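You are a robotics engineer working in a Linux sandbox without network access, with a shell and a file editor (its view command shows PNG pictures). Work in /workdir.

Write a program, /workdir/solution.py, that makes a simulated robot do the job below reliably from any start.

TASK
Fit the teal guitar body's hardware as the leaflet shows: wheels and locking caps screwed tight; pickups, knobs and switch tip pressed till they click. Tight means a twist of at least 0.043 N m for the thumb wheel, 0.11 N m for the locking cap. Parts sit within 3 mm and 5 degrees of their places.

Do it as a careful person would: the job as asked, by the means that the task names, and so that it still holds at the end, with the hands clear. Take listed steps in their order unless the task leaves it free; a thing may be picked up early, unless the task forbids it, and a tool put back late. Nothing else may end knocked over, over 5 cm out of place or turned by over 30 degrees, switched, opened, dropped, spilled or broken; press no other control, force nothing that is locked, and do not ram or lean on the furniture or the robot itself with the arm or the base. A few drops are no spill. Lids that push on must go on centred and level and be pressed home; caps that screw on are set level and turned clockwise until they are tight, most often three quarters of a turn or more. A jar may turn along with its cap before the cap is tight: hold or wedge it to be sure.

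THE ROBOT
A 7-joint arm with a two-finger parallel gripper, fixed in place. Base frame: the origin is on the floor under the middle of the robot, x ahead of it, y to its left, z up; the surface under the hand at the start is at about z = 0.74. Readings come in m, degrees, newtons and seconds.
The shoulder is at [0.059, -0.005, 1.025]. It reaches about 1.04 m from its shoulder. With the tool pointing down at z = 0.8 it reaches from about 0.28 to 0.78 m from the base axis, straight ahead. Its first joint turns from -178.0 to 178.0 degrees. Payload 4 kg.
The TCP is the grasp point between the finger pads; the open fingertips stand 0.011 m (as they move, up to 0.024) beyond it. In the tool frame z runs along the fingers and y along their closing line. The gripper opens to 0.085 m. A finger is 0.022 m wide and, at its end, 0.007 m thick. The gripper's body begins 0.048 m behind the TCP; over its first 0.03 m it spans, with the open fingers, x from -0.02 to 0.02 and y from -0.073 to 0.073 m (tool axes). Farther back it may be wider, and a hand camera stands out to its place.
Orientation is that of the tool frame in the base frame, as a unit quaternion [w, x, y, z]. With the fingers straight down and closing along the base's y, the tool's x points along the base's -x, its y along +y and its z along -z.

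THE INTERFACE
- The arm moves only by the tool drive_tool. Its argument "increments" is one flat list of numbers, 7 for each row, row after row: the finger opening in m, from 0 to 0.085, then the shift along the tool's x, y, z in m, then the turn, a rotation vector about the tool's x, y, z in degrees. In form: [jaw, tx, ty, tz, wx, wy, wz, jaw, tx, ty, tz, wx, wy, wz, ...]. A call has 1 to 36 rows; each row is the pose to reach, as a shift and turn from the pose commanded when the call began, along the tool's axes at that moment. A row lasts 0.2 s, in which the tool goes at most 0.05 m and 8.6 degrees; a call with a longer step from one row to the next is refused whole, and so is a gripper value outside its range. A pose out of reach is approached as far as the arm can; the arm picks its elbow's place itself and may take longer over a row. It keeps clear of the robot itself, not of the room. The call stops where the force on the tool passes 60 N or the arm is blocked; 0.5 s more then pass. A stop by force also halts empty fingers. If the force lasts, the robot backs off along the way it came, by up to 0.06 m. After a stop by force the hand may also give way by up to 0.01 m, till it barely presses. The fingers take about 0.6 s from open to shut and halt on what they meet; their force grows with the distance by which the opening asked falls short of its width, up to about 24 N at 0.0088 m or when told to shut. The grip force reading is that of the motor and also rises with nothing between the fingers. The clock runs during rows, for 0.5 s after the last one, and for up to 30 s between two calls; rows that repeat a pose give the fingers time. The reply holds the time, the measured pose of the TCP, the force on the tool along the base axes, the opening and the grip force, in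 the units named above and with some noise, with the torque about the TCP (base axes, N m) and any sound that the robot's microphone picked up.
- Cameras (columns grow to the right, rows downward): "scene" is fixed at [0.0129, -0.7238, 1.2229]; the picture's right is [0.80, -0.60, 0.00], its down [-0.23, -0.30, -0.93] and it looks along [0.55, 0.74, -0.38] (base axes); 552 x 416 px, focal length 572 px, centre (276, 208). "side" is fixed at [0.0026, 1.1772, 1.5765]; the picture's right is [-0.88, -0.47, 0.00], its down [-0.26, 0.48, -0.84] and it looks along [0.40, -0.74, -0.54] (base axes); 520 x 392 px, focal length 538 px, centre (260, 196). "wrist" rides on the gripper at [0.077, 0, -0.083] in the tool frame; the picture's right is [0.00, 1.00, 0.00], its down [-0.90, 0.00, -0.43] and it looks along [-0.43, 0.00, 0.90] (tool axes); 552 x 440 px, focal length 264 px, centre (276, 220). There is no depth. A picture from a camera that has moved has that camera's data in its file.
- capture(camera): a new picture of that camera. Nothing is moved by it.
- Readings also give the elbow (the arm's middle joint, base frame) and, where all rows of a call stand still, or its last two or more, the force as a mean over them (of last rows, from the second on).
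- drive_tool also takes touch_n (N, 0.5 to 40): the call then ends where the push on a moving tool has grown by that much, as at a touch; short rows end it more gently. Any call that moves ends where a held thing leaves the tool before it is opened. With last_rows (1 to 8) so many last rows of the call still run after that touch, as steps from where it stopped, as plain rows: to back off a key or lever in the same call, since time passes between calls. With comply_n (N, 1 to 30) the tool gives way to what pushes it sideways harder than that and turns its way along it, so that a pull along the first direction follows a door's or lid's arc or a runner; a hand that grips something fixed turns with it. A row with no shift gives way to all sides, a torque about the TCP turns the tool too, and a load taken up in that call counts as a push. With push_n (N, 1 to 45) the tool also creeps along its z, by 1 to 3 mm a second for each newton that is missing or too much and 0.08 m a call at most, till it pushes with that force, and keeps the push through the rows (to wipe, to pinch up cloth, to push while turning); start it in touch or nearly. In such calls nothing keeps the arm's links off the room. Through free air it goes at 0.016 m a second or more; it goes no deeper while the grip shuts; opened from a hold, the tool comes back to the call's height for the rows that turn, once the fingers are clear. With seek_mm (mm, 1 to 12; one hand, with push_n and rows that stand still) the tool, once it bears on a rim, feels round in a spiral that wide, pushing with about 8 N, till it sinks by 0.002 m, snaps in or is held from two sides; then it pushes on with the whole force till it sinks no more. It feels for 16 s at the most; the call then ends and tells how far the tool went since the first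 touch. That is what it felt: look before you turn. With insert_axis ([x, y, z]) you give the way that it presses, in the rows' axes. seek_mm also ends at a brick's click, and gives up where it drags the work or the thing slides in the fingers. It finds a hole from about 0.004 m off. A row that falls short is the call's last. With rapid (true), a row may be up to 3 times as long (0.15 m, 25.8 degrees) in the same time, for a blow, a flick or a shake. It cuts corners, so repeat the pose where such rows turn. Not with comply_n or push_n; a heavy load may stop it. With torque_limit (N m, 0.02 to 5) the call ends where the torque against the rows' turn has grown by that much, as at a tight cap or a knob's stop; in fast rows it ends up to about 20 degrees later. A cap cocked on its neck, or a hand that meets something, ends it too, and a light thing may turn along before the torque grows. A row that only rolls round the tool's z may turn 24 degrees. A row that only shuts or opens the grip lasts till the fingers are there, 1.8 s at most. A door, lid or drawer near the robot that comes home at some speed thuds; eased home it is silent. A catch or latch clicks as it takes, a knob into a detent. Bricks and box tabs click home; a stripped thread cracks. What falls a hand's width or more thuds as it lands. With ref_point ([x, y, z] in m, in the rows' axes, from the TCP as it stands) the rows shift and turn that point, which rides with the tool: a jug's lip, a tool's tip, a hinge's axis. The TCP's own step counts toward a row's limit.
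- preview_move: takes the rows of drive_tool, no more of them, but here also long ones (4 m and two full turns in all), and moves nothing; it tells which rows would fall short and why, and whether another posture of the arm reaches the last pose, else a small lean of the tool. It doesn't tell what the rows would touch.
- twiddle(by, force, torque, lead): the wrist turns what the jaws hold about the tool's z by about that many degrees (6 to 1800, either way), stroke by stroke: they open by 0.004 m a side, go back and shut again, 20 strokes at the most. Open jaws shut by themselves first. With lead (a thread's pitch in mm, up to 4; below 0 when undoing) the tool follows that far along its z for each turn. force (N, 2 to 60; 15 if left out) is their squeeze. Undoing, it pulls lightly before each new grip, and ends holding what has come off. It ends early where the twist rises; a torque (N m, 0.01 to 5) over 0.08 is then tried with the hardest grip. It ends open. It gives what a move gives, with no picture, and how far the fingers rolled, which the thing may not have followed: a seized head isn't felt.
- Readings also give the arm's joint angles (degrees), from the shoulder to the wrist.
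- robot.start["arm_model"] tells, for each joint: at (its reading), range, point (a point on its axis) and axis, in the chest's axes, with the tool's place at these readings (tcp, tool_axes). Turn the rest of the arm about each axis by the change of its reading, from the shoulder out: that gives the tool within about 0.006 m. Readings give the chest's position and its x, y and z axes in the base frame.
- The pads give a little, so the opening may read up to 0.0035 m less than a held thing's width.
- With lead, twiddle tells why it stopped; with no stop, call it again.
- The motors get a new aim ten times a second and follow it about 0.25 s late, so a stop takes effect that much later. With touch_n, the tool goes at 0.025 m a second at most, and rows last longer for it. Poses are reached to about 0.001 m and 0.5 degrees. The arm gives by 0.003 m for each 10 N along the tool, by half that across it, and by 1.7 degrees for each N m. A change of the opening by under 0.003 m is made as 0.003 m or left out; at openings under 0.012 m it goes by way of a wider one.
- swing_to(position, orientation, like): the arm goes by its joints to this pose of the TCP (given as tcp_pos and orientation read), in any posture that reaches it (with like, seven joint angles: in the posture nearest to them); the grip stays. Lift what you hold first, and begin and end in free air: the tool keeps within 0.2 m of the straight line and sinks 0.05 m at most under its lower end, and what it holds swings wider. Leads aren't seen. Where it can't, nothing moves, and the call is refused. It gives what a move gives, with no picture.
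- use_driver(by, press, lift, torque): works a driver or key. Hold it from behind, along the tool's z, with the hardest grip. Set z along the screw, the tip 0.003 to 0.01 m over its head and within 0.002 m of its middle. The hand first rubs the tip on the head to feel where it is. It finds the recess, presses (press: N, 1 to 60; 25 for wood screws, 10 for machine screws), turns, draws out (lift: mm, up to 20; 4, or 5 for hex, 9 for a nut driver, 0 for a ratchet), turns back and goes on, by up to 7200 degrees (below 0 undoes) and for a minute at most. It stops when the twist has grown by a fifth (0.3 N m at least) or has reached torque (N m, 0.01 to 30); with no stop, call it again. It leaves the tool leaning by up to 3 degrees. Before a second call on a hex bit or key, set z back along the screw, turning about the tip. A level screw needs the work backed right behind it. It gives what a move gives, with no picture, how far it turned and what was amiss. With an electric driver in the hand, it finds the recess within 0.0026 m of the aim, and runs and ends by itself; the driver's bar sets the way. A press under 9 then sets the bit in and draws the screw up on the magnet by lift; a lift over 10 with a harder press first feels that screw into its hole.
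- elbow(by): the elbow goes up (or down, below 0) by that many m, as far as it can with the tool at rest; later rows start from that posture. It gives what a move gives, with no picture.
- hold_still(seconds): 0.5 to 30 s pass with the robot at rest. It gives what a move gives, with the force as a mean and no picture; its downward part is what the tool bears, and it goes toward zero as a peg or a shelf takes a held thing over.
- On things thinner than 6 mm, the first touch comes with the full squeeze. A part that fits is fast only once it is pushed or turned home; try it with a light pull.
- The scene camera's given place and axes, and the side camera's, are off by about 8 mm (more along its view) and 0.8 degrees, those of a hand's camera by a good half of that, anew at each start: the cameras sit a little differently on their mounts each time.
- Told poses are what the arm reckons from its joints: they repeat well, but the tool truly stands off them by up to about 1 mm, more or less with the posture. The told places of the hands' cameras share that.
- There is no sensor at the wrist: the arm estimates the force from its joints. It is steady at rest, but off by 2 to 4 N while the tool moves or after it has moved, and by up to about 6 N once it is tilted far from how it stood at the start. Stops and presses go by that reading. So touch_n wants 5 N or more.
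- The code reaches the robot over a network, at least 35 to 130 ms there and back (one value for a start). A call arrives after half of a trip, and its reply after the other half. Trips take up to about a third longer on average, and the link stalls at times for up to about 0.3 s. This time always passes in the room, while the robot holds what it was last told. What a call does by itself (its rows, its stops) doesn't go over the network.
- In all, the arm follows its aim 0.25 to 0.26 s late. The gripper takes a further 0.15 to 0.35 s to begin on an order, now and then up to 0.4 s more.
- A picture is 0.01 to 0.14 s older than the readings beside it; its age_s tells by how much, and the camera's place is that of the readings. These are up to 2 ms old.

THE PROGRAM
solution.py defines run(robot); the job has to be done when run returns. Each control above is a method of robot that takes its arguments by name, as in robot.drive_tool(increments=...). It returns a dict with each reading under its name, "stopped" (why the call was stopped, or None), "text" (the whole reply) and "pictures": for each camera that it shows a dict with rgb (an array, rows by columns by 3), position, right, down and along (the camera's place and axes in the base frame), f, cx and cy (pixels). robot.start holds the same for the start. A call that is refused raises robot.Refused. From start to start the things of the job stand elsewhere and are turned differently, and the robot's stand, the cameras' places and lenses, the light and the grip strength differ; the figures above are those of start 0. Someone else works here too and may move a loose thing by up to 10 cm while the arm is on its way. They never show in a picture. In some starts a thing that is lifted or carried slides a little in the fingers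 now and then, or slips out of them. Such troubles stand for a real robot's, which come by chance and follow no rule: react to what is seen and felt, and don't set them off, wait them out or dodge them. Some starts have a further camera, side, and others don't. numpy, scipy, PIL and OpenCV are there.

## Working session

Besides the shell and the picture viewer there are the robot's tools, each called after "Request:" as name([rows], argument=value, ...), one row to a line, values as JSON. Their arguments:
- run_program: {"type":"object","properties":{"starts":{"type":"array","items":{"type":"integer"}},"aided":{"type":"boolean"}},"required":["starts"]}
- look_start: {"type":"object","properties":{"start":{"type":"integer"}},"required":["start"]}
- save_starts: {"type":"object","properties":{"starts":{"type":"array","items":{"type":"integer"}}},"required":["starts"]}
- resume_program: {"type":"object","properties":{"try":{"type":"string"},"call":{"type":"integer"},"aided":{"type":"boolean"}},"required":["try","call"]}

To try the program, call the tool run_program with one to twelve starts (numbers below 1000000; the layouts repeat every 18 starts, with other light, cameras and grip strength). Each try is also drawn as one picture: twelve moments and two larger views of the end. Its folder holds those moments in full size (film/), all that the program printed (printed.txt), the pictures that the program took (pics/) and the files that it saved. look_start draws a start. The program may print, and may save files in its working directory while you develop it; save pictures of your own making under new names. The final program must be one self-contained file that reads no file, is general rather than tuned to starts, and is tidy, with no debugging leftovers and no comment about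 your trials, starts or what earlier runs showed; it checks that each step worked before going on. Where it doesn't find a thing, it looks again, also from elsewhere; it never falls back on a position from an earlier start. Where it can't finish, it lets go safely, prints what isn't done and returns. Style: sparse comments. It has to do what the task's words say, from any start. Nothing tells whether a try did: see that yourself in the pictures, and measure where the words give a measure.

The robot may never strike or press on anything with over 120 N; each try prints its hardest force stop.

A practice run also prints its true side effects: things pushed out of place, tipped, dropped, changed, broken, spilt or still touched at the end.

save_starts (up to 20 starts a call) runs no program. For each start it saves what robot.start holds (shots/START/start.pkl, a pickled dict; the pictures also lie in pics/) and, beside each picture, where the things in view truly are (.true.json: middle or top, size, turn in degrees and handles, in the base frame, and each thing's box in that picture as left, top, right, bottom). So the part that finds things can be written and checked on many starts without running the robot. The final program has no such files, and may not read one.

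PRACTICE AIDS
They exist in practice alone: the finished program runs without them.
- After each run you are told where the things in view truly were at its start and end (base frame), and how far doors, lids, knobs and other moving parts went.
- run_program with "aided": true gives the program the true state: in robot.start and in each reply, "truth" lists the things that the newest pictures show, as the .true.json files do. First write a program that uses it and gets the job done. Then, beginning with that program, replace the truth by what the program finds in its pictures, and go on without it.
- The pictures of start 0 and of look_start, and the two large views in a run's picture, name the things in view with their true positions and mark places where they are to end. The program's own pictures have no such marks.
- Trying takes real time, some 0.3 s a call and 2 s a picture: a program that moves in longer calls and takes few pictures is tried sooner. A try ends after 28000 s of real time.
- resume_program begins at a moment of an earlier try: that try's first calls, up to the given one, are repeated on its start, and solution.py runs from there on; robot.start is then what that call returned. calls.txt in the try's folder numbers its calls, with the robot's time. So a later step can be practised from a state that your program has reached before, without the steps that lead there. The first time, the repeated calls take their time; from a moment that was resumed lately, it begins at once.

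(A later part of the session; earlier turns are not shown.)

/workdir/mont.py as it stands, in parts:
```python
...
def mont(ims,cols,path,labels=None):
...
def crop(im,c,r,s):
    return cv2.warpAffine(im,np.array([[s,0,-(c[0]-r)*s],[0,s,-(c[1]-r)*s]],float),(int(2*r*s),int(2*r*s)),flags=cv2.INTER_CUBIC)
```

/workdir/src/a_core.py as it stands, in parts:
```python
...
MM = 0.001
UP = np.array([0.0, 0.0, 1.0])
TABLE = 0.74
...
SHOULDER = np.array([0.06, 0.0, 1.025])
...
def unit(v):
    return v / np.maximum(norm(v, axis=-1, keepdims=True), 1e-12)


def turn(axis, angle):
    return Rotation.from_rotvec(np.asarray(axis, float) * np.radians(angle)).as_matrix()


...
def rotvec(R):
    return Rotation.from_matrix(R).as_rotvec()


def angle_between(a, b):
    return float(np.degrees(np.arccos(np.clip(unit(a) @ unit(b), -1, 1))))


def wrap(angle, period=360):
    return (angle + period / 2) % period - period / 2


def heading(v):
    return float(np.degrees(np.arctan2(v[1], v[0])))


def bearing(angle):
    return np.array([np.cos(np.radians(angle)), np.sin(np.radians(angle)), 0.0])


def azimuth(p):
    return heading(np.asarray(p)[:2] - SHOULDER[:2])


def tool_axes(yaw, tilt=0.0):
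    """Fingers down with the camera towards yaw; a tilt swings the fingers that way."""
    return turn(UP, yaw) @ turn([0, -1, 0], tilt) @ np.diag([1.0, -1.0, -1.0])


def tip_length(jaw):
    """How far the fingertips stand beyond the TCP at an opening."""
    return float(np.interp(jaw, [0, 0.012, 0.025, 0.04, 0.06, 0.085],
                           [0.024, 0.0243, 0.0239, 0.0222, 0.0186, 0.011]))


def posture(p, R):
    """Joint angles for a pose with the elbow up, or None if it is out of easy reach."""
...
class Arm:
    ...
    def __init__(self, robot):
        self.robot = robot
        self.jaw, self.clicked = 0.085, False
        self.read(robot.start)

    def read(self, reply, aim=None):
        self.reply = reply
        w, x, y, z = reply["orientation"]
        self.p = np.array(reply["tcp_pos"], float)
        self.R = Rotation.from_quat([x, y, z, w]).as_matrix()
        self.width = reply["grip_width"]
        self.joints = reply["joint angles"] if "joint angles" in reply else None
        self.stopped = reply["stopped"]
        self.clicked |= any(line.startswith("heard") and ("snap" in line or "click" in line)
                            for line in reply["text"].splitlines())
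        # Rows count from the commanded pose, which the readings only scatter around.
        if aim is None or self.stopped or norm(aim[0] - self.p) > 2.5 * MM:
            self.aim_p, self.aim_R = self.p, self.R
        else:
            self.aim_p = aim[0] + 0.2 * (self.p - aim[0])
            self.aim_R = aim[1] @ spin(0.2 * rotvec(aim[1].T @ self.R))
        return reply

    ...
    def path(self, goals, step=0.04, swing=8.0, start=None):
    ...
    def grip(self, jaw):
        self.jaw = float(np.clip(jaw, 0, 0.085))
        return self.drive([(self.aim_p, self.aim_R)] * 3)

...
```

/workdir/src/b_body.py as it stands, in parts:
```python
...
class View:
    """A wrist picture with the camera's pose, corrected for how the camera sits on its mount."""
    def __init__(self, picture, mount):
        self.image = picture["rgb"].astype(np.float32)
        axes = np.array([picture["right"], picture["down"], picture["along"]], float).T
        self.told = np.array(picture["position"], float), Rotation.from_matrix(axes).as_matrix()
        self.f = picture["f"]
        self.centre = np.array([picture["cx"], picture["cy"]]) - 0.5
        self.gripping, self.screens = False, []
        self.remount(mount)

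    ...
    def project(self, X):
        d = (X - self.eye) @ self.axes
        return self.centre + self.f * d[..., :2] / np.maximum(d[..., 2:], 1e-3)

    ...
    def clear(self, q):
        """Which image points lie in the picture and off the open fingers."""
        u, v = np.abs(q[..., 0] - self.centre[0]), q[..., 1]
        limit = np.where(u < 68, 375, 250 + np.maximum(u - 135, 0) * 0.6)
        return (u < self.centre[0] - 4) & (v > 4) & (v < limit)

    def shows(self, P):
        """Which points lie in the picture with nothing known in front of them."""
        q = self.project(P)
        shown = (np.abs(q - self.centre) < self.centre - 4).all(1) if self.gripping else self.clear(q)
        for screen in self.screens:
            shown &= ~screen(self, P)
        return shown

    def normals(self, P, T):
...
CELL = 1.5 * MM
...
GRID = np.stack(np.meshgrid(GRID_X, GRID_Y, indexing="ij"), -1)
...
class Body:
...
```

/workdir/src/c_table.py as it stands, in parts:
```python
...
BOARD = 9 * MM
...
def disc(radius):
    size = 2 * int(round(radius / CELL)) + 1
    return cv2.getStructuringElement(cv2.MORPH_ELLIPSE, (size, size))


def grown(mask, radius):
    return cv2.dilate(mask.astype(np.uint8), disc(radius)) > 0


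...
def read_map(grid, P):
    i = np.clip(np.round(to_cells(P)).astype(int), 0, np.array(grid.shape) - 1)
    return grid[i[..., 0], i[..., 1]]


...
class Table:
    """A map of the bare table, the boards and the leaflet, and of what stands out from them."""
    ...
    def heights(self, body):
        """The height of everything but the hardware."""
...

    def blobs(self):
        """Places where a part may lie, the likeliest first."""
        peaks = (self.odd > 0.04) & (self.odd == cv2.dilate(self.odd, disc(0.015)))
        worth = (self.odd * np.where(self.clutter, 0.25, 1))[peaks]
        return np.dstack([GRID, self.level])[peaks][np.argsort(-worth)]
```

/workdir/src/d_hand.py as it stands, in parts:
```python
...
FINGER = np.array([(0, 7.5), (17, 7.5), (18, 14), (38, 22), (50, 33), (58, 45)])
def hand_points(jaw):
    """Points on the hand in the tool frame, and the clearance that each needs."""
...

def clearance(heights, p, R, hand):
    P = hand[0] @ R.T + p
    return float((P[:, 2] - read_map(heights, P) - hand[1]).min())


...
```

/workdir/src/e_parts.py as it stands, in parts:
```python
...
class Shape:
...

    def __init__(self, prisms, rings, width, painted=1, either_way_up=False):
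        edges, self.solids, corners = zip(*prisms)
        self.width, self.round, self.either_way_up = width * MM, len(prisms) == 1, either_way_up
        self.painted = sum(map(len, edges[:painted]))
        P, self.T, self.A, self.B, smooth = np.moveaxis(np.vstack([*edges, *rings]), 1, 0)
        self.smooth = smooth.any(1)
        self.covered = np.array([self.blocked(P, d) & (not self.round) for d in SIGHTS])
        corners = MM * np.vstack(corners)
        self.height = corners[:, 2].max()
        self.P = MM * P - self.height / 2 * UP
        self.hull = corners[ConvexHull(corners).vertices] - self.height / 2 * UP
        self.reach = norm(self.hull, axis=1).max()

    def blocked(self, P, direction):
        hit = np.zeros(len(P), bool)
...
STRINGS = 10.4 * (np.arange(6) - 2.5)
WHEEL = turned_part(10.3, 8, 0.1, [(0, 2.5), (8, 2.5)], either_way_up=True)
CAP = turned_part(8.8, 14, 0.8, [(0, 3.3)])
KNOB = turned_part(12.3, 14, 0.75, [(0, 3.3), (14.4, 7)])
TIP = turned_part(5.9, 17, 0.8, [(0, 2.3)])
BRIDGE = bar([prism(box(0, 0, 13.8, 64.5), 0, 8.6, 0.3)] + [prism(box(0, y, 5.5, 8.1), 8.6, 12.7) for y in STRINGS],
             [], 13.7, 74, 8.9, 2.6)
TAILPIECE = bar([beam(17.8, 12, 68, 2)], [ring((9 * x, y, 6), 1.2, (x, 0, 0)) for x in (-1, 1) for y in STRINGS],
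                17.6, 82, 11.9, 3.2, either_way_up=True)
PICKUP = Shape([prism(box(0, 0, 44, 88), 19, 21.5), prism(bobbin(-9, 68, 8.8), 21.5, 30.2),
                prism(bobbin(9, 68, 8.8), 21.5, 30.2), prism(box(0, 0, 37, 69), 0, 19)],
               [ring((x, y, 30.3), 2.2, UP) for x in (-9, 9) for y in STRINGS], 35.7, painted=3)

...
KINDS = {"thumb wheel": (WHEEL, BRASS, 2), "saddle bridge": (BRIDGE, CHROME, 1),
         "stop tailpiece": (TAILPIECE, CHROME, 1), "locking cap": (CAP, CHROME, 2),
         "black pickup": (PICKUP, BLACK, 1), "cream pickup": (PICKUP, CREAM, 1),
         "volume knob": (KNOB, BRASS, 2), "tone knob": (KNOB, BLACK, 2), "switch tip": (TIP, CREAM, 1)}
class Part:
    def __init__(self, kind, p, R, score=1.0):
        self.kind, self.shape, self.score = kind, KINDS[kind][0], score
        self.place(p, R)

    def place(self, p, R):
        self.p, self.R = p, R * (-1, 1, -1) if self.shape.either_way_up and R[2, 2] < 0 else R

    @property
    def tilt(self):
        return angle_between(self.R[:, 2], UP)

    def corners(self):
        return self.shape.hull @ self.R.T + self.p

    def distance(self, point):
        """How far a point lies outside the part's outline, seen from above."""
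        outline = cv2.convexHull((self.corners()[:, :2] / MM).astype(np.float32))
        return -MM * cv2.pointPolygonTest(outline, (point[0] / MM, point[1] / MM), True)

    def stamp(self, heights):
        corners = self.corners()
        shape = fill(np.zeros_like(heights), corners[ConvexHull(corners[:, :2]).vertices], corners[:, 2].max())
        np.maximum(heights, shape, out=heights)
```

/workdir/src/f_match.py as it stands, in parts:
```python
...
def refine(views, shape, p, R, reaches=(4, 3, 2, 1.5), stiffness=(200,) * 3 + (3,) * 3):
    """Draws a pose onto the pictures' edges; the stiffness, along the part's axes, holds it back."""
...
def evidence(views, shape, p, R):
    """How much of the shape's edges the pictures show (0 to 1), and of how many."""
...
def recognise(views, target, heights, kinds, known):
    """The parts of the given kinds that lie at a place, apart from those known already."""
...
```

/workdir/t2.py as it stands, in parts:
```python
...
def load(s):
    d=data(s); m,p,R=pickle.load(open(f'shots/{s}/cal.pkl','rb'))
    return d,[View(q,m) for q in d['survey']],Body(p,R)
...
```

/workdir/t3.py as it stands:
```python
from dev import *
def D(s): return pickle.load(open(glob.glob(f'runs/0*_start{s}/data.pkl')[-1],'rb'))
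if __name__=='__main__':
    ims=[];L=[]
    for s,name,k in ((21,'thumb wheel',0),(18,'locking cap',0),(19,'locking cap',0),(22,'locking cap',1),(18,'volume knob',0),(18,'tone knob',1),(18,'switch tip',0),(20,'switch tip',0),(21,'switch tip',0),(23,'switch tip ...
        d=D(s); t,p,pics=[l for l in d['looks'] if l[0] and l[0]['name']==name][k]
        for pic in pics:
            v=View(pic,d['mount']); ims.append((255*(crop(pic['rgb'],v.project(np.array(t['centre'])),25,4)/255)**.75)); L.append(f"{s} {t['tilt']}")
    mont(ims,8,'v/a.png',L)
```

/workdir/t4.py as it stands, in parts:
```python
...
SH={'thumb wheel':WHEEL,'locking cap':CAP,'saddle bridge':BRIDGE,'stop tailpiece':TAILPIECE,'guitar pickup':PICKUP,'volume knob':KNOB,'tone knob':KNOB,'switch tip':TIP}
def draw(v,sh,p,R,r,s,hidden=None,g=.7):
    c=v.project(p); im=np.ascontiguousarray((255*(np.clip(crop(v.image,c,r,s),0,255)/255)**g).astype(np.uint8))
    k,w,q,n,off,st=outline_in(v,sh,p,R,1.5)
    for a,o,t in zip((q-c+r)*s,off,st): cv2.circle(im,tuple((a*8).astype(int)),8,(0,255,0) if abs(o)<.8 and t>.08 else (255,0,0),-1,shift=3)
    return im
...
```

```bash
cd /workdir && python3 - <<'E'
def sub(f,a,b,n=1):
    s=open(f).read(); assert s.count(a)>=1,(f,a); open(f,'w').write(s.replace(a,b) if n==0 else s.replace(a,b,n))
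sub('src/a_core.py','''        self.joints = reply["joint angles"] if "joint angles" in reply else None
''','''        self.joints = reply["joint angles"]
''')
sub('src/b_body.py','self.gripping, self.screens = False, []','self.hand = self.scene = None')
sub('src/b_body.py','''        shown = (np.abs(q - self.centre) < self.centre - 4).all(1) if self.gripping else self.clear(q)
        for screen in self.screens:
            shown &= ~screen(self, P)
        return shown
''','''        if self.hand is None:
            shown = self.clear(q)
        else:
            shown = (np.abs(q - self.centre) < self.centre - 4).all(1) & ~behind_fingers(self.eye, P, *self.hand)
        if self.scene is not None:
            ray = P[:, None] + unit(self.eye - P)[:, None] * (0.7 * MM * np.arange(1, 11)[:, None] ** 2)
            shown &= (ray[..., 2] > read_map(self.scene, ray) - 0.003).all(1)
        return shown
''')
sub('src/d_hand.py','''def clearance(''','''def behind_fingers(eye, P, p, R, jaw):
    eye, ray = (eye - p) @ R, (P - eye) @ R
    t = (np.linspace(-0.012, 0.012, 7) - eye[0]) / np.minimum(ray[:, :1], -1e-6)
    _, y, z = np.moveaxis(eye + t[..., None] * ray[:, None], -1, 0)
    back, out = (tip_length(jaw) - z) / MM, (np.abs(y) - jaw / 2) / MM
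    finger = (back > -1) & (out > -0.6) & (out < np.interp(back, *FINGER.T) + 3)
    return ((t < 1) & (finger | (back > 45))).any(1)


def clearance(''')
# shapes: grip zones
sub('src/e_parts.py','def __init__(self, prisms, rings, width, painted=1, either_way_up=False):','def __init__(self, prisms, rings, width, grip, painted=1, either_way_up=False):')
sub('src/e_parts.py','''        self.reach = norm(self.hull, axis=1).max()
''','''        self.reach = norm(self.hull, axis=1).max()
        self.grip = MM * np.linspace(*grip, 12) - self.height / 2
''')
sub('src/e_parts.py','[(0, 2.5), (8, 2.5)], either_way_up=True)','[(0, 2.5), (8, 2.5)], grip=(1.5, 8), either_way_up=True)')
sub('src/e_parts.py','0.8, [(0, 3.3)])','0.8, [(0, 3.3)], grip=(3, 13))')
sub('src/e_parts.py','[(0, 3.3), (14.4, 7)])','[(0, 3.3), (14.4, 7)], grip=(3, 13))')
sub('src/e_parts.py','[(0, 2.3)])','[(0, 2.3)], grip=(3, 16))')
sub('src/e_parts.py','[], 13.7, 74, 8.9, 2.6)','[], 13.7, 74, 8.9, 2.6, grip=(2, 8.6))')
sub('src/e_parts.py','17.6, 82, 11.9, 3.2, either_way_up=True)','17.6, 82, 11.9, 3.2, grip=(2.5, 10), either_way_up=True)')
sub('src/e_parts.py','35.7, painted=3)','35.7, (23.5, 30), painted=3)')
E
export OMP_NUM_THREADS=1 OPENBLAS_NUM_THREADS=1
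cat > t9.py <<'E'
from t4 import *
ims=[];L=[]
for s in (18,19,20,22,23):
    d=D(s)
    for t,rec in d['held']:
        sh=SH[t['name']]; o=[]
        for n,p,R,w,u,pic in rec:
            if w<.004 or u is None: continue
            v=View(pic,d['mount']); v.hand=(p,R,w)
            S=R@np.array([[0,1,0],[1,0,0],[0,0,-1.]]); c=p+R@np.array([0,0,tip_length(sh.width)-(.024 if sh is PICKUP else .002)-sh.height/2+2*(.024 if sh is PICKUP else .002)])
            q,T=refine([v],sh,c,S,(4,3,2,1.5),(2000,100,100,10,300,300)); e=evidence([v],sh,q,T)
            q2,T2=refine([v],sh,c,S,(4,3,2,1.5),(2000,100,5000,300,300,300)); e2=evidence([v],sh,q2,T2)
            o.append(f"{((q-c)@R*1e3).round(1)[[0,2]]} p{np.degrees(rotvec(T@S.T)@R[:,1]):.0f} e{e[0]:.2f} x{((q2-c)@R*1e3)[0]:.1f}")
            if s==19 and n=='over' or s==22 and n=='over': ims.append(draw(v,sh,q,T,50,3)); L.append(t['name'])
        if s in(18,19,22): print(s,t['name'][-5:],'|'.join(o))
mont(ims[:15],5,'v/a.png',L)
E
python3 t9.py
```

```text
18  knob [ 2.2 -0. ] p2 e0.91 x2.1|[ 1.8 -0.3] p0 e0.89 x1.6|[ 2.1 -0.3] p1 e0.93 x1.7|[ 2.1 -0.5] p1 e0.87 x1.8
18 g cap [ 2.2 -0. ] p1 e0.96 x2.1|[ 2.4 -0.8] p1 e0.94 x1.8|[ 2.3 -0.7] p2 e0.85 x1.6|[ 2.7 -1. ] p1 e0.95 x1.8
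18 h tip [-0.2  2.6] p2 e0.80 x1.4|[-0.1  2.9] p1 e0.85 x2.0|[-0.   2.6] p2 e0.80 x1.8|[-0.7  3. ] p2 e0.84 x1.4
18 piece [0.7 2.2] p2 e0.72 x0.7|[0.2 2. ] p0 e0.72 x0.7|[-0.2  4.7] p3 e0.65 x0.9|[0.8 2.6] p1 e0.73 x1.2
18 wheel [0.1 0.5] p0 e0.92 x0.5|[-0.6  1.6] p-4 e0.88 x0.4|[ 1.3 -0.1] p1 e0.95 x1.1|[-0.2  1.2] p-1 e0.88 x0.6
19  knob [ 1.8 -0.4] p1 e0.85 x1.4|[ 1.6 -0.3] p1 e0.88 x1.2|[ 1.8 -0.5] p2 e0.83 x1.3|[ 1.2 -0.5] p1 e0.87 x0.8
19 h tip [-0.6  1.8] p2 e0.82 x0.8|[-0.2  1.3] p2 e0.80 x0.7|[-0.2  1.7] p3 e0.89 x1.1|[-0.5  1.2] p2 e0.83 x0.4
19 piece [0.4 1.2] p0 e0.72 x0.8|[0.3 2.6] p1 e0.69 x0.9|[0.8 2.7] p3 e0.72 x0.6|[-0.3  0.9] p-6 e0.67 x1.3
19 g cap [0.7 0.8] p0 e0.85 x1.3|[ 1.9 -0.8] p1 e0.86 x1.2|[ 2.3 -0.8] p2 e0.85 x1.5|[ 1.8 -0.3] p1 e0.86 x1.6
19 ickup [ 0.1 -0.4] p0 e0.69 x-0.3|[-0.7  0.1] p0 e0.73 x-0.7|[ 1.1 -1.4] p1 e0.63 x-0.4|[-0.1 -0.1] p0 e0.73 x-0.3
19 wheel [0.1 1.2] p1 e0.82 x1.0|[1.  0.6] p-2 e0.78 x1.4|[ 1.4 -0.1] p2 e0.87 x1.3|[0.6 1. ] p0 e0.74 x1.6
19  knob [ 0.9 -0.6] p0 e0.76 x0.4|[ 1.  -2.4] p1 e0.84 x-1.0|[ 2.1 -3. ] p-0 e0.48 x-0.0|[ 2.3 -2.7] p2 e0.38 x-0.4
19 ridge [-1.1  2. ] p-3 e0.66 x0.2|[ 1.  -1.5] p1 e0.76 x0.0|[-0.3  0.7] p-0 e0.73 x-0.0|[ 0.9 -1. ] p1 e0.66 x0.2
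19  knob [ 1.7 -1.8] p1 e0.72 x0.0|[-0.   0.4] p2 e0.78 x0.3|[ 0.6 -0. ] p2 e0.78 x0.5|[-0.2  0.1] p0 e0.77 x-0.1
22  knob [ 0.6 -1.2] p-4 e0.63 x-0.6|[ 0.2 -0.7] p1 e0.84 x-0.4|[ 0.9 -2. ] p3 e0.79 x-0.9|[ 0.1 -0.9] p1 e0.79 x-0.7
22  knob [ 0.7 -0. ] p2 e0.85 x0.5|[ 0.5 -0. ] p1 e0.83 x0.3|[ 1.  -0.8] p2 e0.84 x0.2|[0.6 0.2] p1 e0.79 x0.6
22 piece [-0.1  0.4] p0 e0.70 x-0.2
22 g cap [ 0.4 -1.3] p2 e0.79 x-1.0|[ 0.  -0.9] p0 e0.75 x-0.7|[ 0.1 -0.6] p3 e0.86 x-0.6|[ 0.4 -1.5] p0 e0.75 x-0.8
22 ridge [-1.1  0.5] p-1 e0.66 x-0.6|[-0.3  0.3] p-1 e0.67 x-0.1|[-3.3  3.2] p-4 e0.70 x-0.9|[-0.1  0.4] p-2 e0.71 x0.2
22 wheel [ 0.4 -0.6] p3 e0.83 x-0.1|[-0.7  1.1] p-1 e0.76 x0.1|[ 0.6 -0.1] p3 e0.85 x0.5|[-0.2  0.8] p-2 e0.75 x0.3
22  knob [ 0.7 -1.3] p1 e0.74 x-0.4|[ 0.  -0.4] p0 e0.79 x-0.3|[ 0.6 -1.2] p2 e0.79 x-0.5|[ 0.  -0.4] p1 e0.78 x-0.3
22  knob [ 0.8 -2.2] p2 e0.69 x-1.1|[ 0.8 -2.2] p-3 e0.60 x-0.8|[ 0.1 -1.4] p2 e0.76 x-1.2|[ 0.5 -1.7] p-1 e0.64 x-0.6
```

View /workdir/v/a.png

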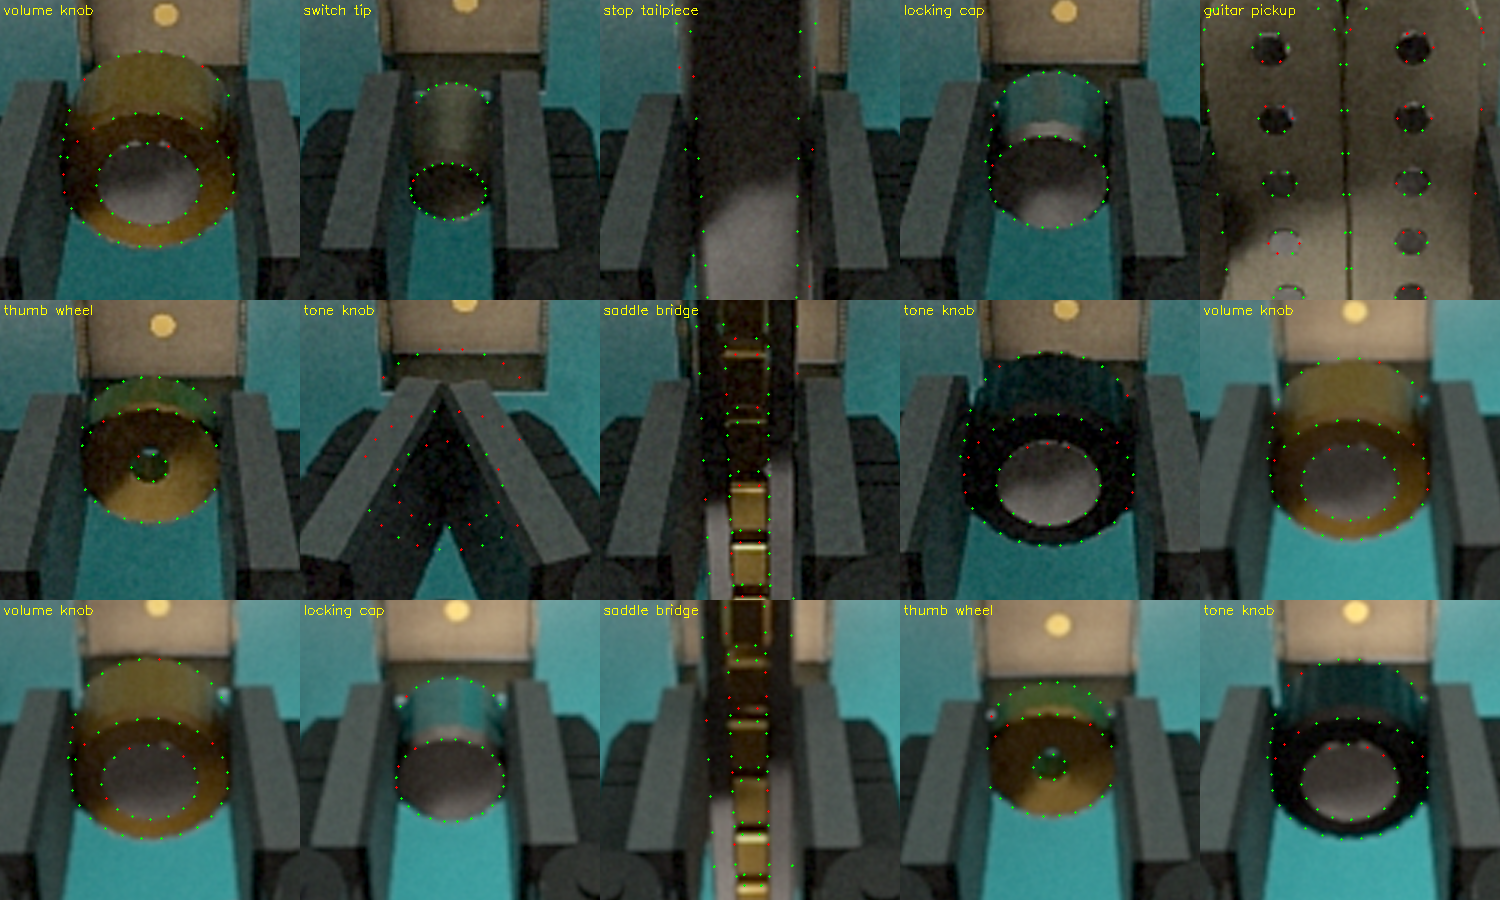

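```bash
cd /workdir && cat > src/g_grasp.py <<'E'
# ---------------------------------------------------------------- grasps

def stance(shape, S):
    """How to hold the tool to set down a part that sits in it as S, and how far from upright that leaves it."""
    axis = S[:, 2]
    if shape.round or axis[2] < -0.5:
        pitch = heading([-axis[2], axis[0]])
        spare = 0.45 * heading([shape.height, shape.width]) if shape.round else 3
        for rest in (0, 90, 180):
            wanted = pitch - rest * np.sign(pitch)
            tilt = np.clip(wanted, -36, 50)
            if abs(wanted - tilt) <= spare or rest == 180:
                return tool_axes(0, tilt), rest + 2 * abs(wanted - tilt)
    tilt = wrap(heading(S[::2, 1]), 180)
    if abs(tilt) > 12:
        return tool_axes(0, tilt), 100
    # A bar on its side is rolled until it falls onto its underside.
    R = max((turn([1, 0, 0], roll) @ tool_axes(0, tilt) for roll in (-45, 45)), key=lambda R: (R @ axis)[2])
    return R, 20 if abs(axis[1]) > 0.5 else 90


def sides(part):
    """Closing lines in the part's frame, each with the part's width and a line that the pads may bear on."""
    shape, (X, Y, _) = part.shape, np.eye(3)
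    line = shape.grip[:, None] * UP
    if shape.round:
        level = heading(part.R[2]) + 90
        return [(bearing(level + a), shape.width, line) for a in range(0, 360, 15)]
    ways = [(X, shape.width, line), (UP, shape.height, np.linspace(-0.4, 0.4, 12)[:, None] * shape.width * X)]
    if shape is PICKUP and part.tilt < 45:
        ways.append((Y, 0.068, line))
    return [(sign * across, width, line) for across, width, line in ways for sign in (1, -1)]


def attitudes(part):
    """Tool attitudes for gripping: as the part would sit in the jaws, as approached, and the misfit's cost."""
    for across, width, line in sides(part):
        closing = part.R @ across
        incline = np.degrees(np.arcsin(np.clip(closing[2], -1, 1)))
        if abs(incline) > 50:
            continue
        down = unit(closing[2] * closing - UP)
        square = np.column_stack([np.cross(closing, down), closing, down])
        eased = np.clip(incline, -25, 25)
        misfits = [(0, 0)] + [(eased, 0)] * int(abs(eased) > 4)
        if not part.shape.round and width < 0.05:
            misfits += [(eased, skew) for skew in (-50, -25, 25, 50)]
        for tilt in (0, 10, 20, 28, 36, 43, 50, -10, -20, -28, -36):
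            aligned = square @ turn([0, 1, 0], tilt)
            for roll, skew in misfits:
                R = turn(UP, skew) @ turn(square[:, 0], -roll) @ aligned
                if angle_between(R[:, 2], -UP) < 52:
                    opening = (width + 0.022 * np.sin(np.radians(abs(skew)))) / np.cos(np.radians(skew))
                    opening += part.shape.height * np.sin(np.radians(abs(roll)))
                    yield aligned, R, width, opening, line, abs(tilt) / 40 + abs(roll) / 20 + abs(skew) / 8


class Grasp:
    """A tool pose and opening; offset and axes tell how the part then sits in the tool frame."""

    def __init__(self, p, R, jaw, width, offset, axes, straight):
        self.p, self.R, self.jaw, self.width = p, R, jaw, width
        self.offset, self.axes, self.straight = offset, axes, straight


def plan_grasp(part, heights, tried=()):
    """The best grasp: from straight above if the part stands upright, else one that can stand it up."""
    shape, options = part.shape, []
    spots = MM * np.array([(x, 0, -back) for x in (0, 4, -4, 8, -8, 12, -12) for back in range(-1, 14, 2)])
    for aligned, R, width, opening, line, cost in attitudes(part):
        joints = posture(part.p - 0.02 * R[:, 2], R)
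        if joints is None:
            continue
        S, tip = aligned.T @ part.R, tip_length(width)
        cost += abs(joints[6]) / 200 + 3 * sum(np.trace(R.T @ T) > 2.8 for T in tried)
        if part.upright and S[2, 2] < -0.999 and R[2, 2] < -0.999 and opening == width == shape.width:
            options.append((cost, R, opening, width, (tip + shape.grip[0]) * UP, S, True))
        middle = line.mean(0) @ S.T
        offsets = spots + tip * UP - middle
        contact = offsets[:, None] + line @ S.T
        cover = ((np.abs(contact[..., 0]) < 0.0105) & (contact[..., 2] < tip)).mean(1) * norm(line[-1] - line[0])
        corners = np.array([(-0.011, 0, tip), (0.011, 0, tip)])
        under = shape.grip[0] - ((corners - offsets[:, None]) @ S[:, 2]).min(1)
        left = stance(shape, S)[1]
        cost += 4 + left / 12 + 6 * (left > 60 and left > part.tilt - 30)
        for offset, held, below in zip(offsets, cover, under * (left < 60 and S[2, 2] < -0.3)):
            if held > 0.0035 and below < (0.008 if part.tilt > 60 else 0.0005):
                worth = min(held, 0.008) / 0.003 - max(below - 0.002, 0) / 0.003 - abs(offset[0]) / 0.05
                options.append((cost + 2.7 - worth, R, opening, width, offset, S, False))
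    rooms = [(0, 0.014, 0.0045), (0.7, 0.012, 0.003), (2, 0.008, 0.0015), (4, 0.006, 0)]
    maps, hands = [cv2.dilate(heights, disc(room[2])) for room in rooms], {}
    for _, k, n in sorted((option[0] + room[0], k, n) for k, option in enumerate(options)
                          for n, room in enumerate(rooms)):
        _, R, opening, width, offset, S, straight = options[k]
        jaw = round(min(opening + rooms[n][1], 0.085), 3)
        if (jaw, width) not in hands:
            hands[jaw, width] = [np.concatenate(pair) for pair in zip(hand_points(jaw), hand_points(width))]
        p = part.p - R @ offset
        if clearance(maps[n], p, R, hands[jaw, width]) > 0.0003 and posture(p, R) and posture(p + 0.04 * UP, R):
            return Grasp(p, R, jaw, width, offset, S, straight)
    return None


def plan_rest(shape, grasp, heights, busy, near):
    """A tool pose that sets the held part down on a free, level place in easy reach."""
    ledge = cv2.morphologyEx(heights, cv2.MORPH_GRADIENT, np.ones((3, 3))) > MM
    room = cv2.distanceTransform((~(busy | ledge)).astype(np.uint8), cv2.DIST_L2, 3) * CELL
    spots = np.dstack([GRID, heights])[::6, ::6].reshape(-1, 3)
    radius = norm((spots - SHOULDER)[:, :2], axis=1)
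    spots = spots[(radius > 0.36) & (radius < 0.66) & (read_map(room, spots) > 0.012)]
    cost = 4 * norm((spots - near)[:, :2], axis=1) + 30 * np.maximum(spots[:, 2] - TABLE - BOARD, 0)
    T, options = stance(shape, grasp.axes)[0], []
    S = T @ grasp.axes
    corners = shape.hull @ S.T
    for yaw in range(-180, 180, 20):
        outline = np.vstack([corners, corners / 2])[:, :2] @ turn(UP, yaw)[:2, :2].T
        gap = read_map(room, spots[:, None, :2] + outline).min(1)
        swerve = np.abs(wrap(yaw - np.degrees(np.arctan2(spots[:, 1], spots[:, 0])))) / 200
        options += [(c, yaw, k) for k, c in enumerate(cost + swerve - np.minimum(gap, 0.035) / 0.012)
                    if gap[k] > 0.006]
    wide, hand, upright = cv2.dilate(heights, disc(0.006)), hand_points(grasp.width + 0.014), hand_points(0.05)
    for _, yaw, k in sorted(options):
        R = turn(UP, yaw) @ T
        p = spots[k] - corners[:, 2].min() * UP - R @ grasp.offset
        if (clearance(wide, p, R, hand) > min(clearance(0 * wide[:2, :2], p - spots[k], R, hand), 0) - MM
                and clearance(wide, spots[k] + 0.05 * UP, tool_axes(azimuth(p)), upright) > 0
                and posture(p, R) and posture(p + 0.06 * UP, R)):
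            return p, R
    return None
E
git mv 2>/dev/null; mv src/g_work.py src/h_work.py
python3 - <<'E'
def sub(f,a,b,n=1):
    s=open(f).read(); assert s.count(a)>=1,(f,a); open(f,'w').write(s.replace(a,b) if n==0 else s.replace(a,b,n))
sub('src/e_parts.py','''        self.kind, self.shape, self.score = kind, KINDS[kind][0], score
        self.place(p, R)
''','''        self.kind, self.shape, self.score = kind, KINDS[kind][0], score
        self.seat, self.tried = None, []
        self.place(p, R)
''')
sub('src/e_parts.py','''    def corners(self):''','''    @property
    def upright(self):
        return self.R[2, 2] > 0 and np.ptp(self.shape.hull[:, :2] @ self.R[2, :2]) < 0.0025

    def level(self):
        self.R = turn(UP, heading(self.R[:, 1]) - 90)

    def corners(self):''')
sub('src/c_table.py','''    def blobs(self):
        """Places where a part may lie, the likeliest first."""
        peaks = (self.odd > 0.04) & (self.odd == cv2.dilate(self.odd, disc(0.015)))
        worth = (self.odd * np.where(self.clutter, 0.25, 1))[peaks]
        return np.dstack([GRID, self.level])[peaks][np.argsort(-worth)]
''','''    def blobs(self, before=None, near=None):
        """Places where a part may lie, the likeliest first: what is new since an earlier map, and near a place."""
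        peaks = (self.odd > 0.04) & (self.odd == cv2.dilate(self.odd, disc(0.015)))
        worth = self.odd * np.where(self.clutter, 0.25, 1)
        if before is not None:
            worth = 0.2 * worth + np.maximum(self.odd - cv2.dilate(before.odd, disc(0.003)), 0)
        if near is not None:
            worth = worth / (1 + (norm(GRID - near[:2], axis=-1) / 0.15) ** 2)
        return np.dstack([GRID, self.level])[peaks][np.argsort(-worth[peaks])]
''')
E
export OMP_NUM_THREADS=1 OPENBLAS_NUM_THREADS=1
cat > t10.py <<'E'
from t4 import *
cv2.setNumThreads(1)
import os
for s in map(int,sys.argv[1:]):
    d=D(s); body=Body(*d['body']); T=Table([View(q,d['mount']) for q in d['survey']],body); H=T.heights(body)
    f=f'parts{s}.pkl'
    if not os.path.exists(f):
        parts=[]
        for t,p0,pics in d['looks']:
            if t and len(pics)>1: parts+=[f for f in recognise([View(q,d['mount']) for q in pics],p0,H,list(KINDS),parts) if f.score>.61]
        pickle.dump([(p.kind,p.p,p.R) for p in parts],open(f,'wb'))
    parts=[Part(*a) for a in pickle.load(open(f,'rb'))]; o=[]; t0=time.time()
    for part in parts:
        h=H.copy()
        for q in parts:
            if q is not part: q.stamp(h)
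        if part.upright: part.level()
        g=plan_grasp(part,h)
        if g is None: o.append(f'NONE {part.kind} {part.p.round(3)} {part.tilt:.0f}'); continue
        if g.straight: o.append(f's{(g.jaw-g.width)*1e3:.0f}'); continue
        busy=(T.odd>.04)|(T.clutter>0)|grown(~T.top,.04)
        r=plan_rest(part.shape,g,h,busy,part.p); st=stance(part.shape,g.axes)
        o.append(f"\n  {part.kind} T{part.tilt:.0f} r{norm((part.p-SHOULDER)[:2]):.2f} tool{angle_between(g.R[:,2],-UP):.0f} j{g.jaw-g.width:.3f} off{(g.offset*1e3).round()} put{angle_between(st[0][:,2],-UP):.0f} left{st[1]:.0f} at {r and r[0].round(2)}")
    print(s,len(parts),' '.join(o),round(time.time()-t0,1),flush=True)
E
(python3 t10.py 18 19 20 21 22 > o1.txt 2>&1 &  python3 t10.py 23 28 30 31 34 > o2.txt 2>&1; wait); cat o1.txt o2.txt
```

```text
18 13 s14 s14 s14 s14 s14 s14 s14 
  saddle bridge T0 r0.90 tool43 j0.048 off[-7.  0. 22.] put43 left0 at [0.62 0.3  0.81] s14 s14 
  black pickup T10 r0.55 tool10 j0.014 off[ 0. -0. 25.] put1 left0 at [0.47 0.02 0.78] s14 
  tone knob T38 r0.68 tool18 j0.014 off[-9.  0. 22.] put34 left0 at [0.52 0.41 0.78] 1.5
19 13 
  locking cap T88 r0.54 tool36 j0.014 off[-1. -0. 24.] put50 left4 at [ 0.41 -0.47  0.76] s14 s14 s14 s14 s14 s14 
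  black pickup T8 r0.65 tool0 j0.014 off[-10.  -0.  31.] put8 left0 at [0.49 0.51 0.79] s14 s14 s14 s14 s14 1.7
20 13 s14 s14 s14 
  locking cap T0 r0.68 tool10 j0.014 off[ 0.  0. 26.] put10 left0 at [ 0.59 -0.39  0.77] 
  switch tip T86 r0.63 tool0 j0.014 off[ 1.  0. 23.] put4 left90 at [ 0.59 -0.38  0.77] s14 s14 
  black pickup T0 r0.89 tool43 j0.014 off[-16.   0.  24.] put43 left0 at [0.56 0.42 0.78] s14 
  thumb wheel T0 r0.76 tool10 j0.014 off[-8.  0. 22.] put10 left0 at [0.57 0.43 0.77] s14 s14 
  tone knob T27 r0.72 tool13 j0.014 off[-8. -0. 22.] put24 left0 at [0.56 0.42 0.77] 1.8
21 13 s14 s14 
  volume knob T0 r0.29 tool10 j0.014 off[ 8.  0. 20.] put10 left0 at [ 0.38 -0.43  0.77] s14 s14 s14 
  switch tip T86 r0.49 tool36 j0.014 off[ 3. -0. 24.] put50 left1 at [ 0.67 -0.19  0.76] 
  thumb wheel T0 r0.72 tool10 j0.014 off[-8.  0. 22.] put10 left0 at [0.59 0.38 0.78] s14 s14 
  black pickup T0 r0.72 tool10 j0.014 off[-10.   0.  25.] put10 left0 at [0.41 0.55 0.78] s14 s14 1.7
22 13 s14 s14 s14 s14 s14 
  locking cap T0 r0.72 tool10 j0.014 off[-8.  0. 20.] put10 left0 at [ 0.63 -0.33  0.78] s14 s14 s14 s14 
  black pickup T15 r0.41 tool15 j0.014 off[ 0.  0. 31.] put2 left0 at [0.48 0.48 0.79] s14 s14 1.5
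23 13 s14 s14 s14 s14 
  switch tip T88 r0.52 tool15 j0.006 off[-11.   0.  23.] put2 left90 at [ 0.44 -0.46  0.77] s14 s14 s14 s14 s14 s14 s14 
  tone knob T27 r0.49 tool7 j0.014 off[-8.  0. 22.] put26 left0 at [0.36 0.34 0.78] 2.5
28 13 s14 
  volume knob T88 r0.70 tool0 j0.014 off[-1. -0. 23.] put2 left90 at [ 0.48 -0.5   0.78] s14 
  switch tip T88 r0.65 tool0 j0.014 off[-1.  0. 23.] put2 left90 at [ 0.47 -0.5   0.77] s14 
  locking cap T0 r0.77 tool10 j0.014 off[-0.  0. 22.] put10 left0 at [ 0.46 -0.5   0.77] s14 
  thumb wheel T0 r0.72 tool10 j0.014 off[ 4.  0. 24.] put10 left0 at [0.66 0.21 0.78] s14 s14 s14 s14 s14 1.6
30 13 s14 s14 s14 s14 s14 
  switch tip T89 r0.63 tool0 j0.014 off[ 1.  0. 23.] put1 left90 at [ 0.53 -0.43  0.77] s14 NONE saddle bridge [0.573 0.274 0.753] 26 s14 s14 
  black pickup T0 r0.83 tool28 j0.014 off[-13.   0.  32.] put28 left0 at [0.57 0.37 0.8 ] 
  tone knob T30 r0.70 tool21 j0.014 off[-4.  0. 22.] put22 left0 at [0.54 0.38 0.78] s14 1.6
31 13 s14 s14 s14 s14 
  switch tip T89 r0.62 tool36 j0.014 off[ 3.  0. 26.] put50 left6 at [ 0.5  -0.45  0.76] 
  stop tailpiece T90 r0.50 tool0 j0.014 off[-0. -0. 25.] put45 left20 at [ 0.49 -0.49  0.77] 
  cream pickup T0 r0.77 tool20 j0.014 off[-8.  0. 33.] put20 left0 at [ 0.51 -0.47  0.79] s14 s14 s14 
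  thumb wheel T0 r0.73 tool10 j0.014 off[-8.  0. 22.] put10 left0 at [0.61 0.34 0.78] 
  saddle bridge T90 r0.58 tool0 j0.014 off[ 8.  0. 21.] put45 left20 at [0.61 0.34 0.77] s14 1.7
34 13 s14 s14 s14 
  switch tip T85 r0.54 tool28 j0.014 off[-1. -0. 26.] put50 left13 at [ 0.56 -0.3   0.77] s14 s14 
  volume knob T0 r0.75 tool10 j0.014 off[-8.  0. 20.] put10 left0 at [ 0.58 -0.36  0.77] s14 s14 s14 s14 
  black pickup T0 r0.81 tool28 j0.014 off[-13.   0.  25.] put28 left0 at [0.56 0.42 0.79] 
  tone knob T30 r0.67 tool21 j0.014 off[-4.  0. 22.] put22 left0 at [0.56 0.41 0.78] 1.5
```

```bash
cd /workdir && export OMP_NUM_THREADS=1 OPENBLAS_NUM_THREADS=1 && python3 - <<'E'
from t4 import *
ims=[]
for s,name in ((30,'saddle bridge'),(23,'switch tip')):
    d=D(s); t,p,pics=[l for l in d['looks'] if l[0] and l[0]['name']==name][0]; print(t)
    for pic in pics:
        v=View(pic,d['mount']); ims.append((255*(crop(pic['rgb'],v.project(np.array(t['centre'])),90,2)/255)**.75))
mont(ims,4,'v/a.png')
for k,p,R in pickle.load(open('parts30.pkl','rb')):
    if 'bridge' in k: print(p,R.round(2))
E
```

```text
{'name': 'saddle bridge', 'centre': [0.573, 0.274, 0.754], 'size': [0.014, 0.088, 0.013], 'yaw': -72.0, 'tilt': 24, 'foot_top_z': [0.739, 0.769]}
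{'name': 'switch tip', 'centre': [0.491, -0.287, 0.755], 'size': [0.012, 0.012, 0.017], 'yaw': -5.0, 'tilt': 88, 'foot_top_z': [0.749, 0.761]}
[0.57265535 0.27427395 0.75347033] [[-0.29 -0.96 -0.01]
 [ 0.86 -0.26 -0.43]
 [ 0.41 -0.14  0.9 ]]
```

View /workdir/v/a.png

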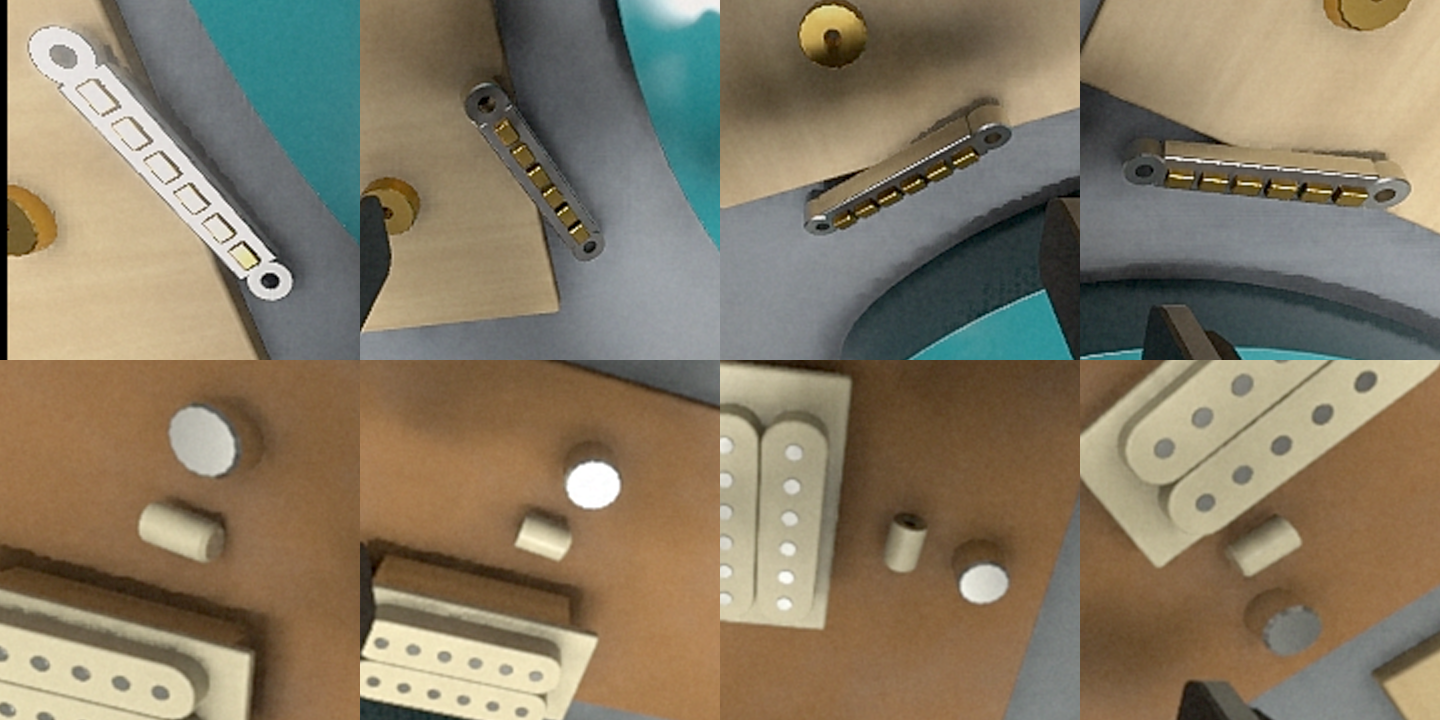

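```bash
cd /workdir && python3 - <<'E'
def sub(f,a,b,n=1):
    s=open(f).read(); assert s.count(a)>=1,(f,a); open(f,'w').write(s.replace(a,b) if n==0 else s.replace(a,b,n))
sub('src/g_grasp.py','''        middle = line.mean(0) @ S.T
        offsets = spots + tip * UP - middle
        contact = offsets[:, None] + line @ S.T
        cover = ((np.abs(contact[..., 0]) < 0.0105) & (contact[..., 2] < tip)).mean(1) * norm(line[-1] - line[0])
        corners = np.array([(-0.011, 0, tip), (0.011, 0, tip)])
        under = shape.grip[0] - ((corners - offsets[:, None]) @ S[:, 2]).min(1)
        left = stance(shape, S)[1]
        cost += 4 + left / 12 + 6 * (left > 60 and left > part.tilt - 30)
        for offset, held, below in zip(offsets, cover, under * (left < 60 and S[2, 2] < -0.3)):
            if held > 0.0035 and below < (0.008 if part.tilt > 60 else 0.0005):
                worth = min(held, 0.008) / 0.003 - max(below - 0.002, 0) / 0.003 - abs(offset[0]) / 0.05
                options.append((cost + 2.7 - worth, R, opening, width, offset, S, False))
''','''        left = stance(shape, S)[1]
        cost += 4 + left / 12 + 6 * (left > 60 and left > part.tilt - 30)
        corners = np.array([(-0.011, 0, tip), (0.011, 0, tip)])
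        for slide in (0,) if shape.round or width > 0.05 else (0, 0.02, -0.02):
            contact = spots[:, None] + (line - line.mean(0)) @ S.T
            inset = np.minimum(0.011 - np.abs(contact[..., 0]), -contact[..., 2])
            cover = np.clip(inset / 0.002, 0, 1).mean(1) * norm(line[-1] - line[0])
            offsets = spots + tip * UP - S @ (line.mean(0) + (0, slide, 0))
            under = shape.grip[0] - ((corners - offsets[:, None]) @ S[:, 2]).min(1)
            for offset, held, below in zip(offsets, cover, under * (left < 60 and S[2, 2] < -0.3)):
                if held > 0.002 and below < (0.008 if part.tilt > 60 else 0.001):
                    flaws = max(0.007 - held, 0) / 0.002 + max(below - 0.002, 0) / 0.003 + abs(offset[0]) / 0.012
                    options.append((cost + flaws, R, opening, width, offset, S, False))
''')
sub('src/g_grasp.py','30 * np.maximum(spots[:, 2] - TABLE - BOARD, 0)','60 * np.maximum(spots[:, 2] - TABLE - BOARD, 0)')
E
export OMP_NUM_THREADS=1 OPENBLAS_NUM_THREADS=1
(python3 t10.py 18 19 20 21 22 > o1.txt 2>&1 &  python3 t10.py 23 28 30 31 34 > o2.txt 2>&1; wait); cat o1.txt o2.txt | sed 's/s14 //g'
```

```text
18 13 
  saddle bridge T0 r0.90 tool43 j0.048 off[-7.  0. 20.] put43 left0 at [0.56 0.41 0.78] 
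  black pickup T10 r0.55 tool10 j0.014 off[ 0. -0. 25.] put1 left0 at [0.47 0.02 0.78] 
  tone knob T38 r0.68 tool14 j0.014 off[-4.  0. 22.] put27 left0 at [0.52 0.41 0.78] 1.7
19 13 
  locking cap T88 r0.54 tool36 j0.014 off[-1. -0. 24.] put50 left4 at [ 0.41 -0.47  0.76] 
  black pickup T8 r0.65 tool8 j0.014 off[-0. -0. 25.] put0 left0 at [0.43 0.5  0.78] 1.9
20 13 
  locking cap T0 r0.68 tool10 j0.014 off[ 0.  0. 26.] put10 left0 at [ 0.59 -0.39  0.77] 
  switch tip T86 r0.63 tool0 j0.014 off[ 1.  0. 21.] put4 left90 at [ 0.59 -0.38  0.77] 
  black pickup T0 r0.89 tool43 j0.014 off[-16.   0.  22.] put43 left0 at [0.56 0.42 0.78] 
  thumb wheel T0 r0.76 tool10 j0.014 off[-4.  0. 22.] put10 left0 at [0.56 0.42 0.77] 
  tone knob T27 r0.72 tool13 j0.014 off[-4. -0. 22.] put24 left0 at [0.56 0.42 0.77] 1.9
21 13 
  volume knob T0 r0.29 tool10 j0.014 off[ 0.  0. 22.] put10 left0 at [ 0.39 -0.43  0.77] 
  switch tip T86 r0.49 tool36 j0.014 off[ 3. -0. 24.] put50 left1 at [ 0.67 -0.19  0.76] 
  thumb wheel T0 r0.72 tool10 j0.014 off[-8.  0. 22.] put10 left0 at [0.59 0.38 0.78] 
  black pickup T0 r0.72 tool10 j0.014 off[-6.  0. 25.] put10 left0 at [0.41 0.55 0.78] 1.8
22 13 
  locking cap T0 r0.72 tool10 j0.014 off[-0.  0. 22.] put10 left0 at [ 0.62 -0.33  0.78] 
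  black pickup T15 r0.41 tool15 j0.014 off[ 0.  0. 31.] put2 left0 at [0.48 0.48 0.79] 1.7
23 13 
  switch tip T88 r0.52 tool15 j0.006 off[-11.   0.  23.] put2 left90 at [ 0.44 -0.46  0.77] 
  tone knob T27 r0.49 tool7 j0.014 off[-4.  0. 22.] put26 left0 at [0.35 0.34 0.78] 2.8
28 13 
  volume knob T88 r0.70 tool0 j0.014 off[-1. -0. 21.] put2 left90 at [ 0.48 -0.5   0.77] 
  switch tip T88 r0.65 tool0 j0.014 off[-1.  0. 21.] put2 left90 at [ 0.47 -0.5   0.77] 
  locking cap T0 r0.77 tool10 j0.014 off[-0.  0. 22.] put10 left0 at [ 0.46 -0.5   0.77] 
  thumb wheel T0 r0.72 tool20 j0.014 off[-8.  0. 22.] put20 left0 at [0.67 0.21 0.78] 1.9
30 13 
  switch tip T89 r0.63 tool0 j0.014 off[ 1.  0. 21.] put1 left90 at [ 0.53 -0.43  0.77] NONE saddle bridge [0.573 0.274 0.753] 26 
  black pickup T0 r0.83 tool36 j0.014 off[ 1. -0. 41.] put36 left0 at [0.55 0.37 0.8 ] 
  tone knob T30 r0.70 tool15 j0.014 off[-4.  0. 22.] put27 left0 at [0.54 0.37 0.78] 1.8
31 13 
  switch tip T89 r0.62 tool36 j0.014 off[ 3.  0. 26.] put50 left6 at [ 0.5  -0.45  0.76] 
  stop tailpiece T90 r0.50 tool0 j0.014 off[-0. -0. 25.] put45 left20 at [ 0.49 -0.49  0.77] 
  cream pickup T0 r0.77 tool36 j0.014 off[ 1.  0. 41.] put36 left0 at [ 0.51 -0.45  0.79] 
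  thumb wheel T0 r0.73 tool10 j0.014 off[-8.  0. 22.] put10 left0 at [0.61 0.34 0.78] 
  saddle bridge T90 r0.58 tool0 j0.014 off[ 8.  0. 21.] put45 left20 at [0.61 0.34 0.77] 2.0
34 13 
  switch tip T85 r0.54 tool28 j0.014 off[-1. -0. 26.] put50 left13 at [ 0.56 -0.3   0.77] 
  volume knob T0 r0.75 tool10 j0.014 off[-0.  0. 22.] put10 left0 at [ 0.57 -0.36  0.77] 
  black pickup T0 r0.81 tool36 j0.014 off[ 1. -0. 41.] put36 left0 at [ 0.5  -0.38  0.79] 
  tone knob T30 r0.67 tool15 j0.014 off[-4.  0. 22.] put27 left0 at [0.56 0.41 0.78] 1.7
```

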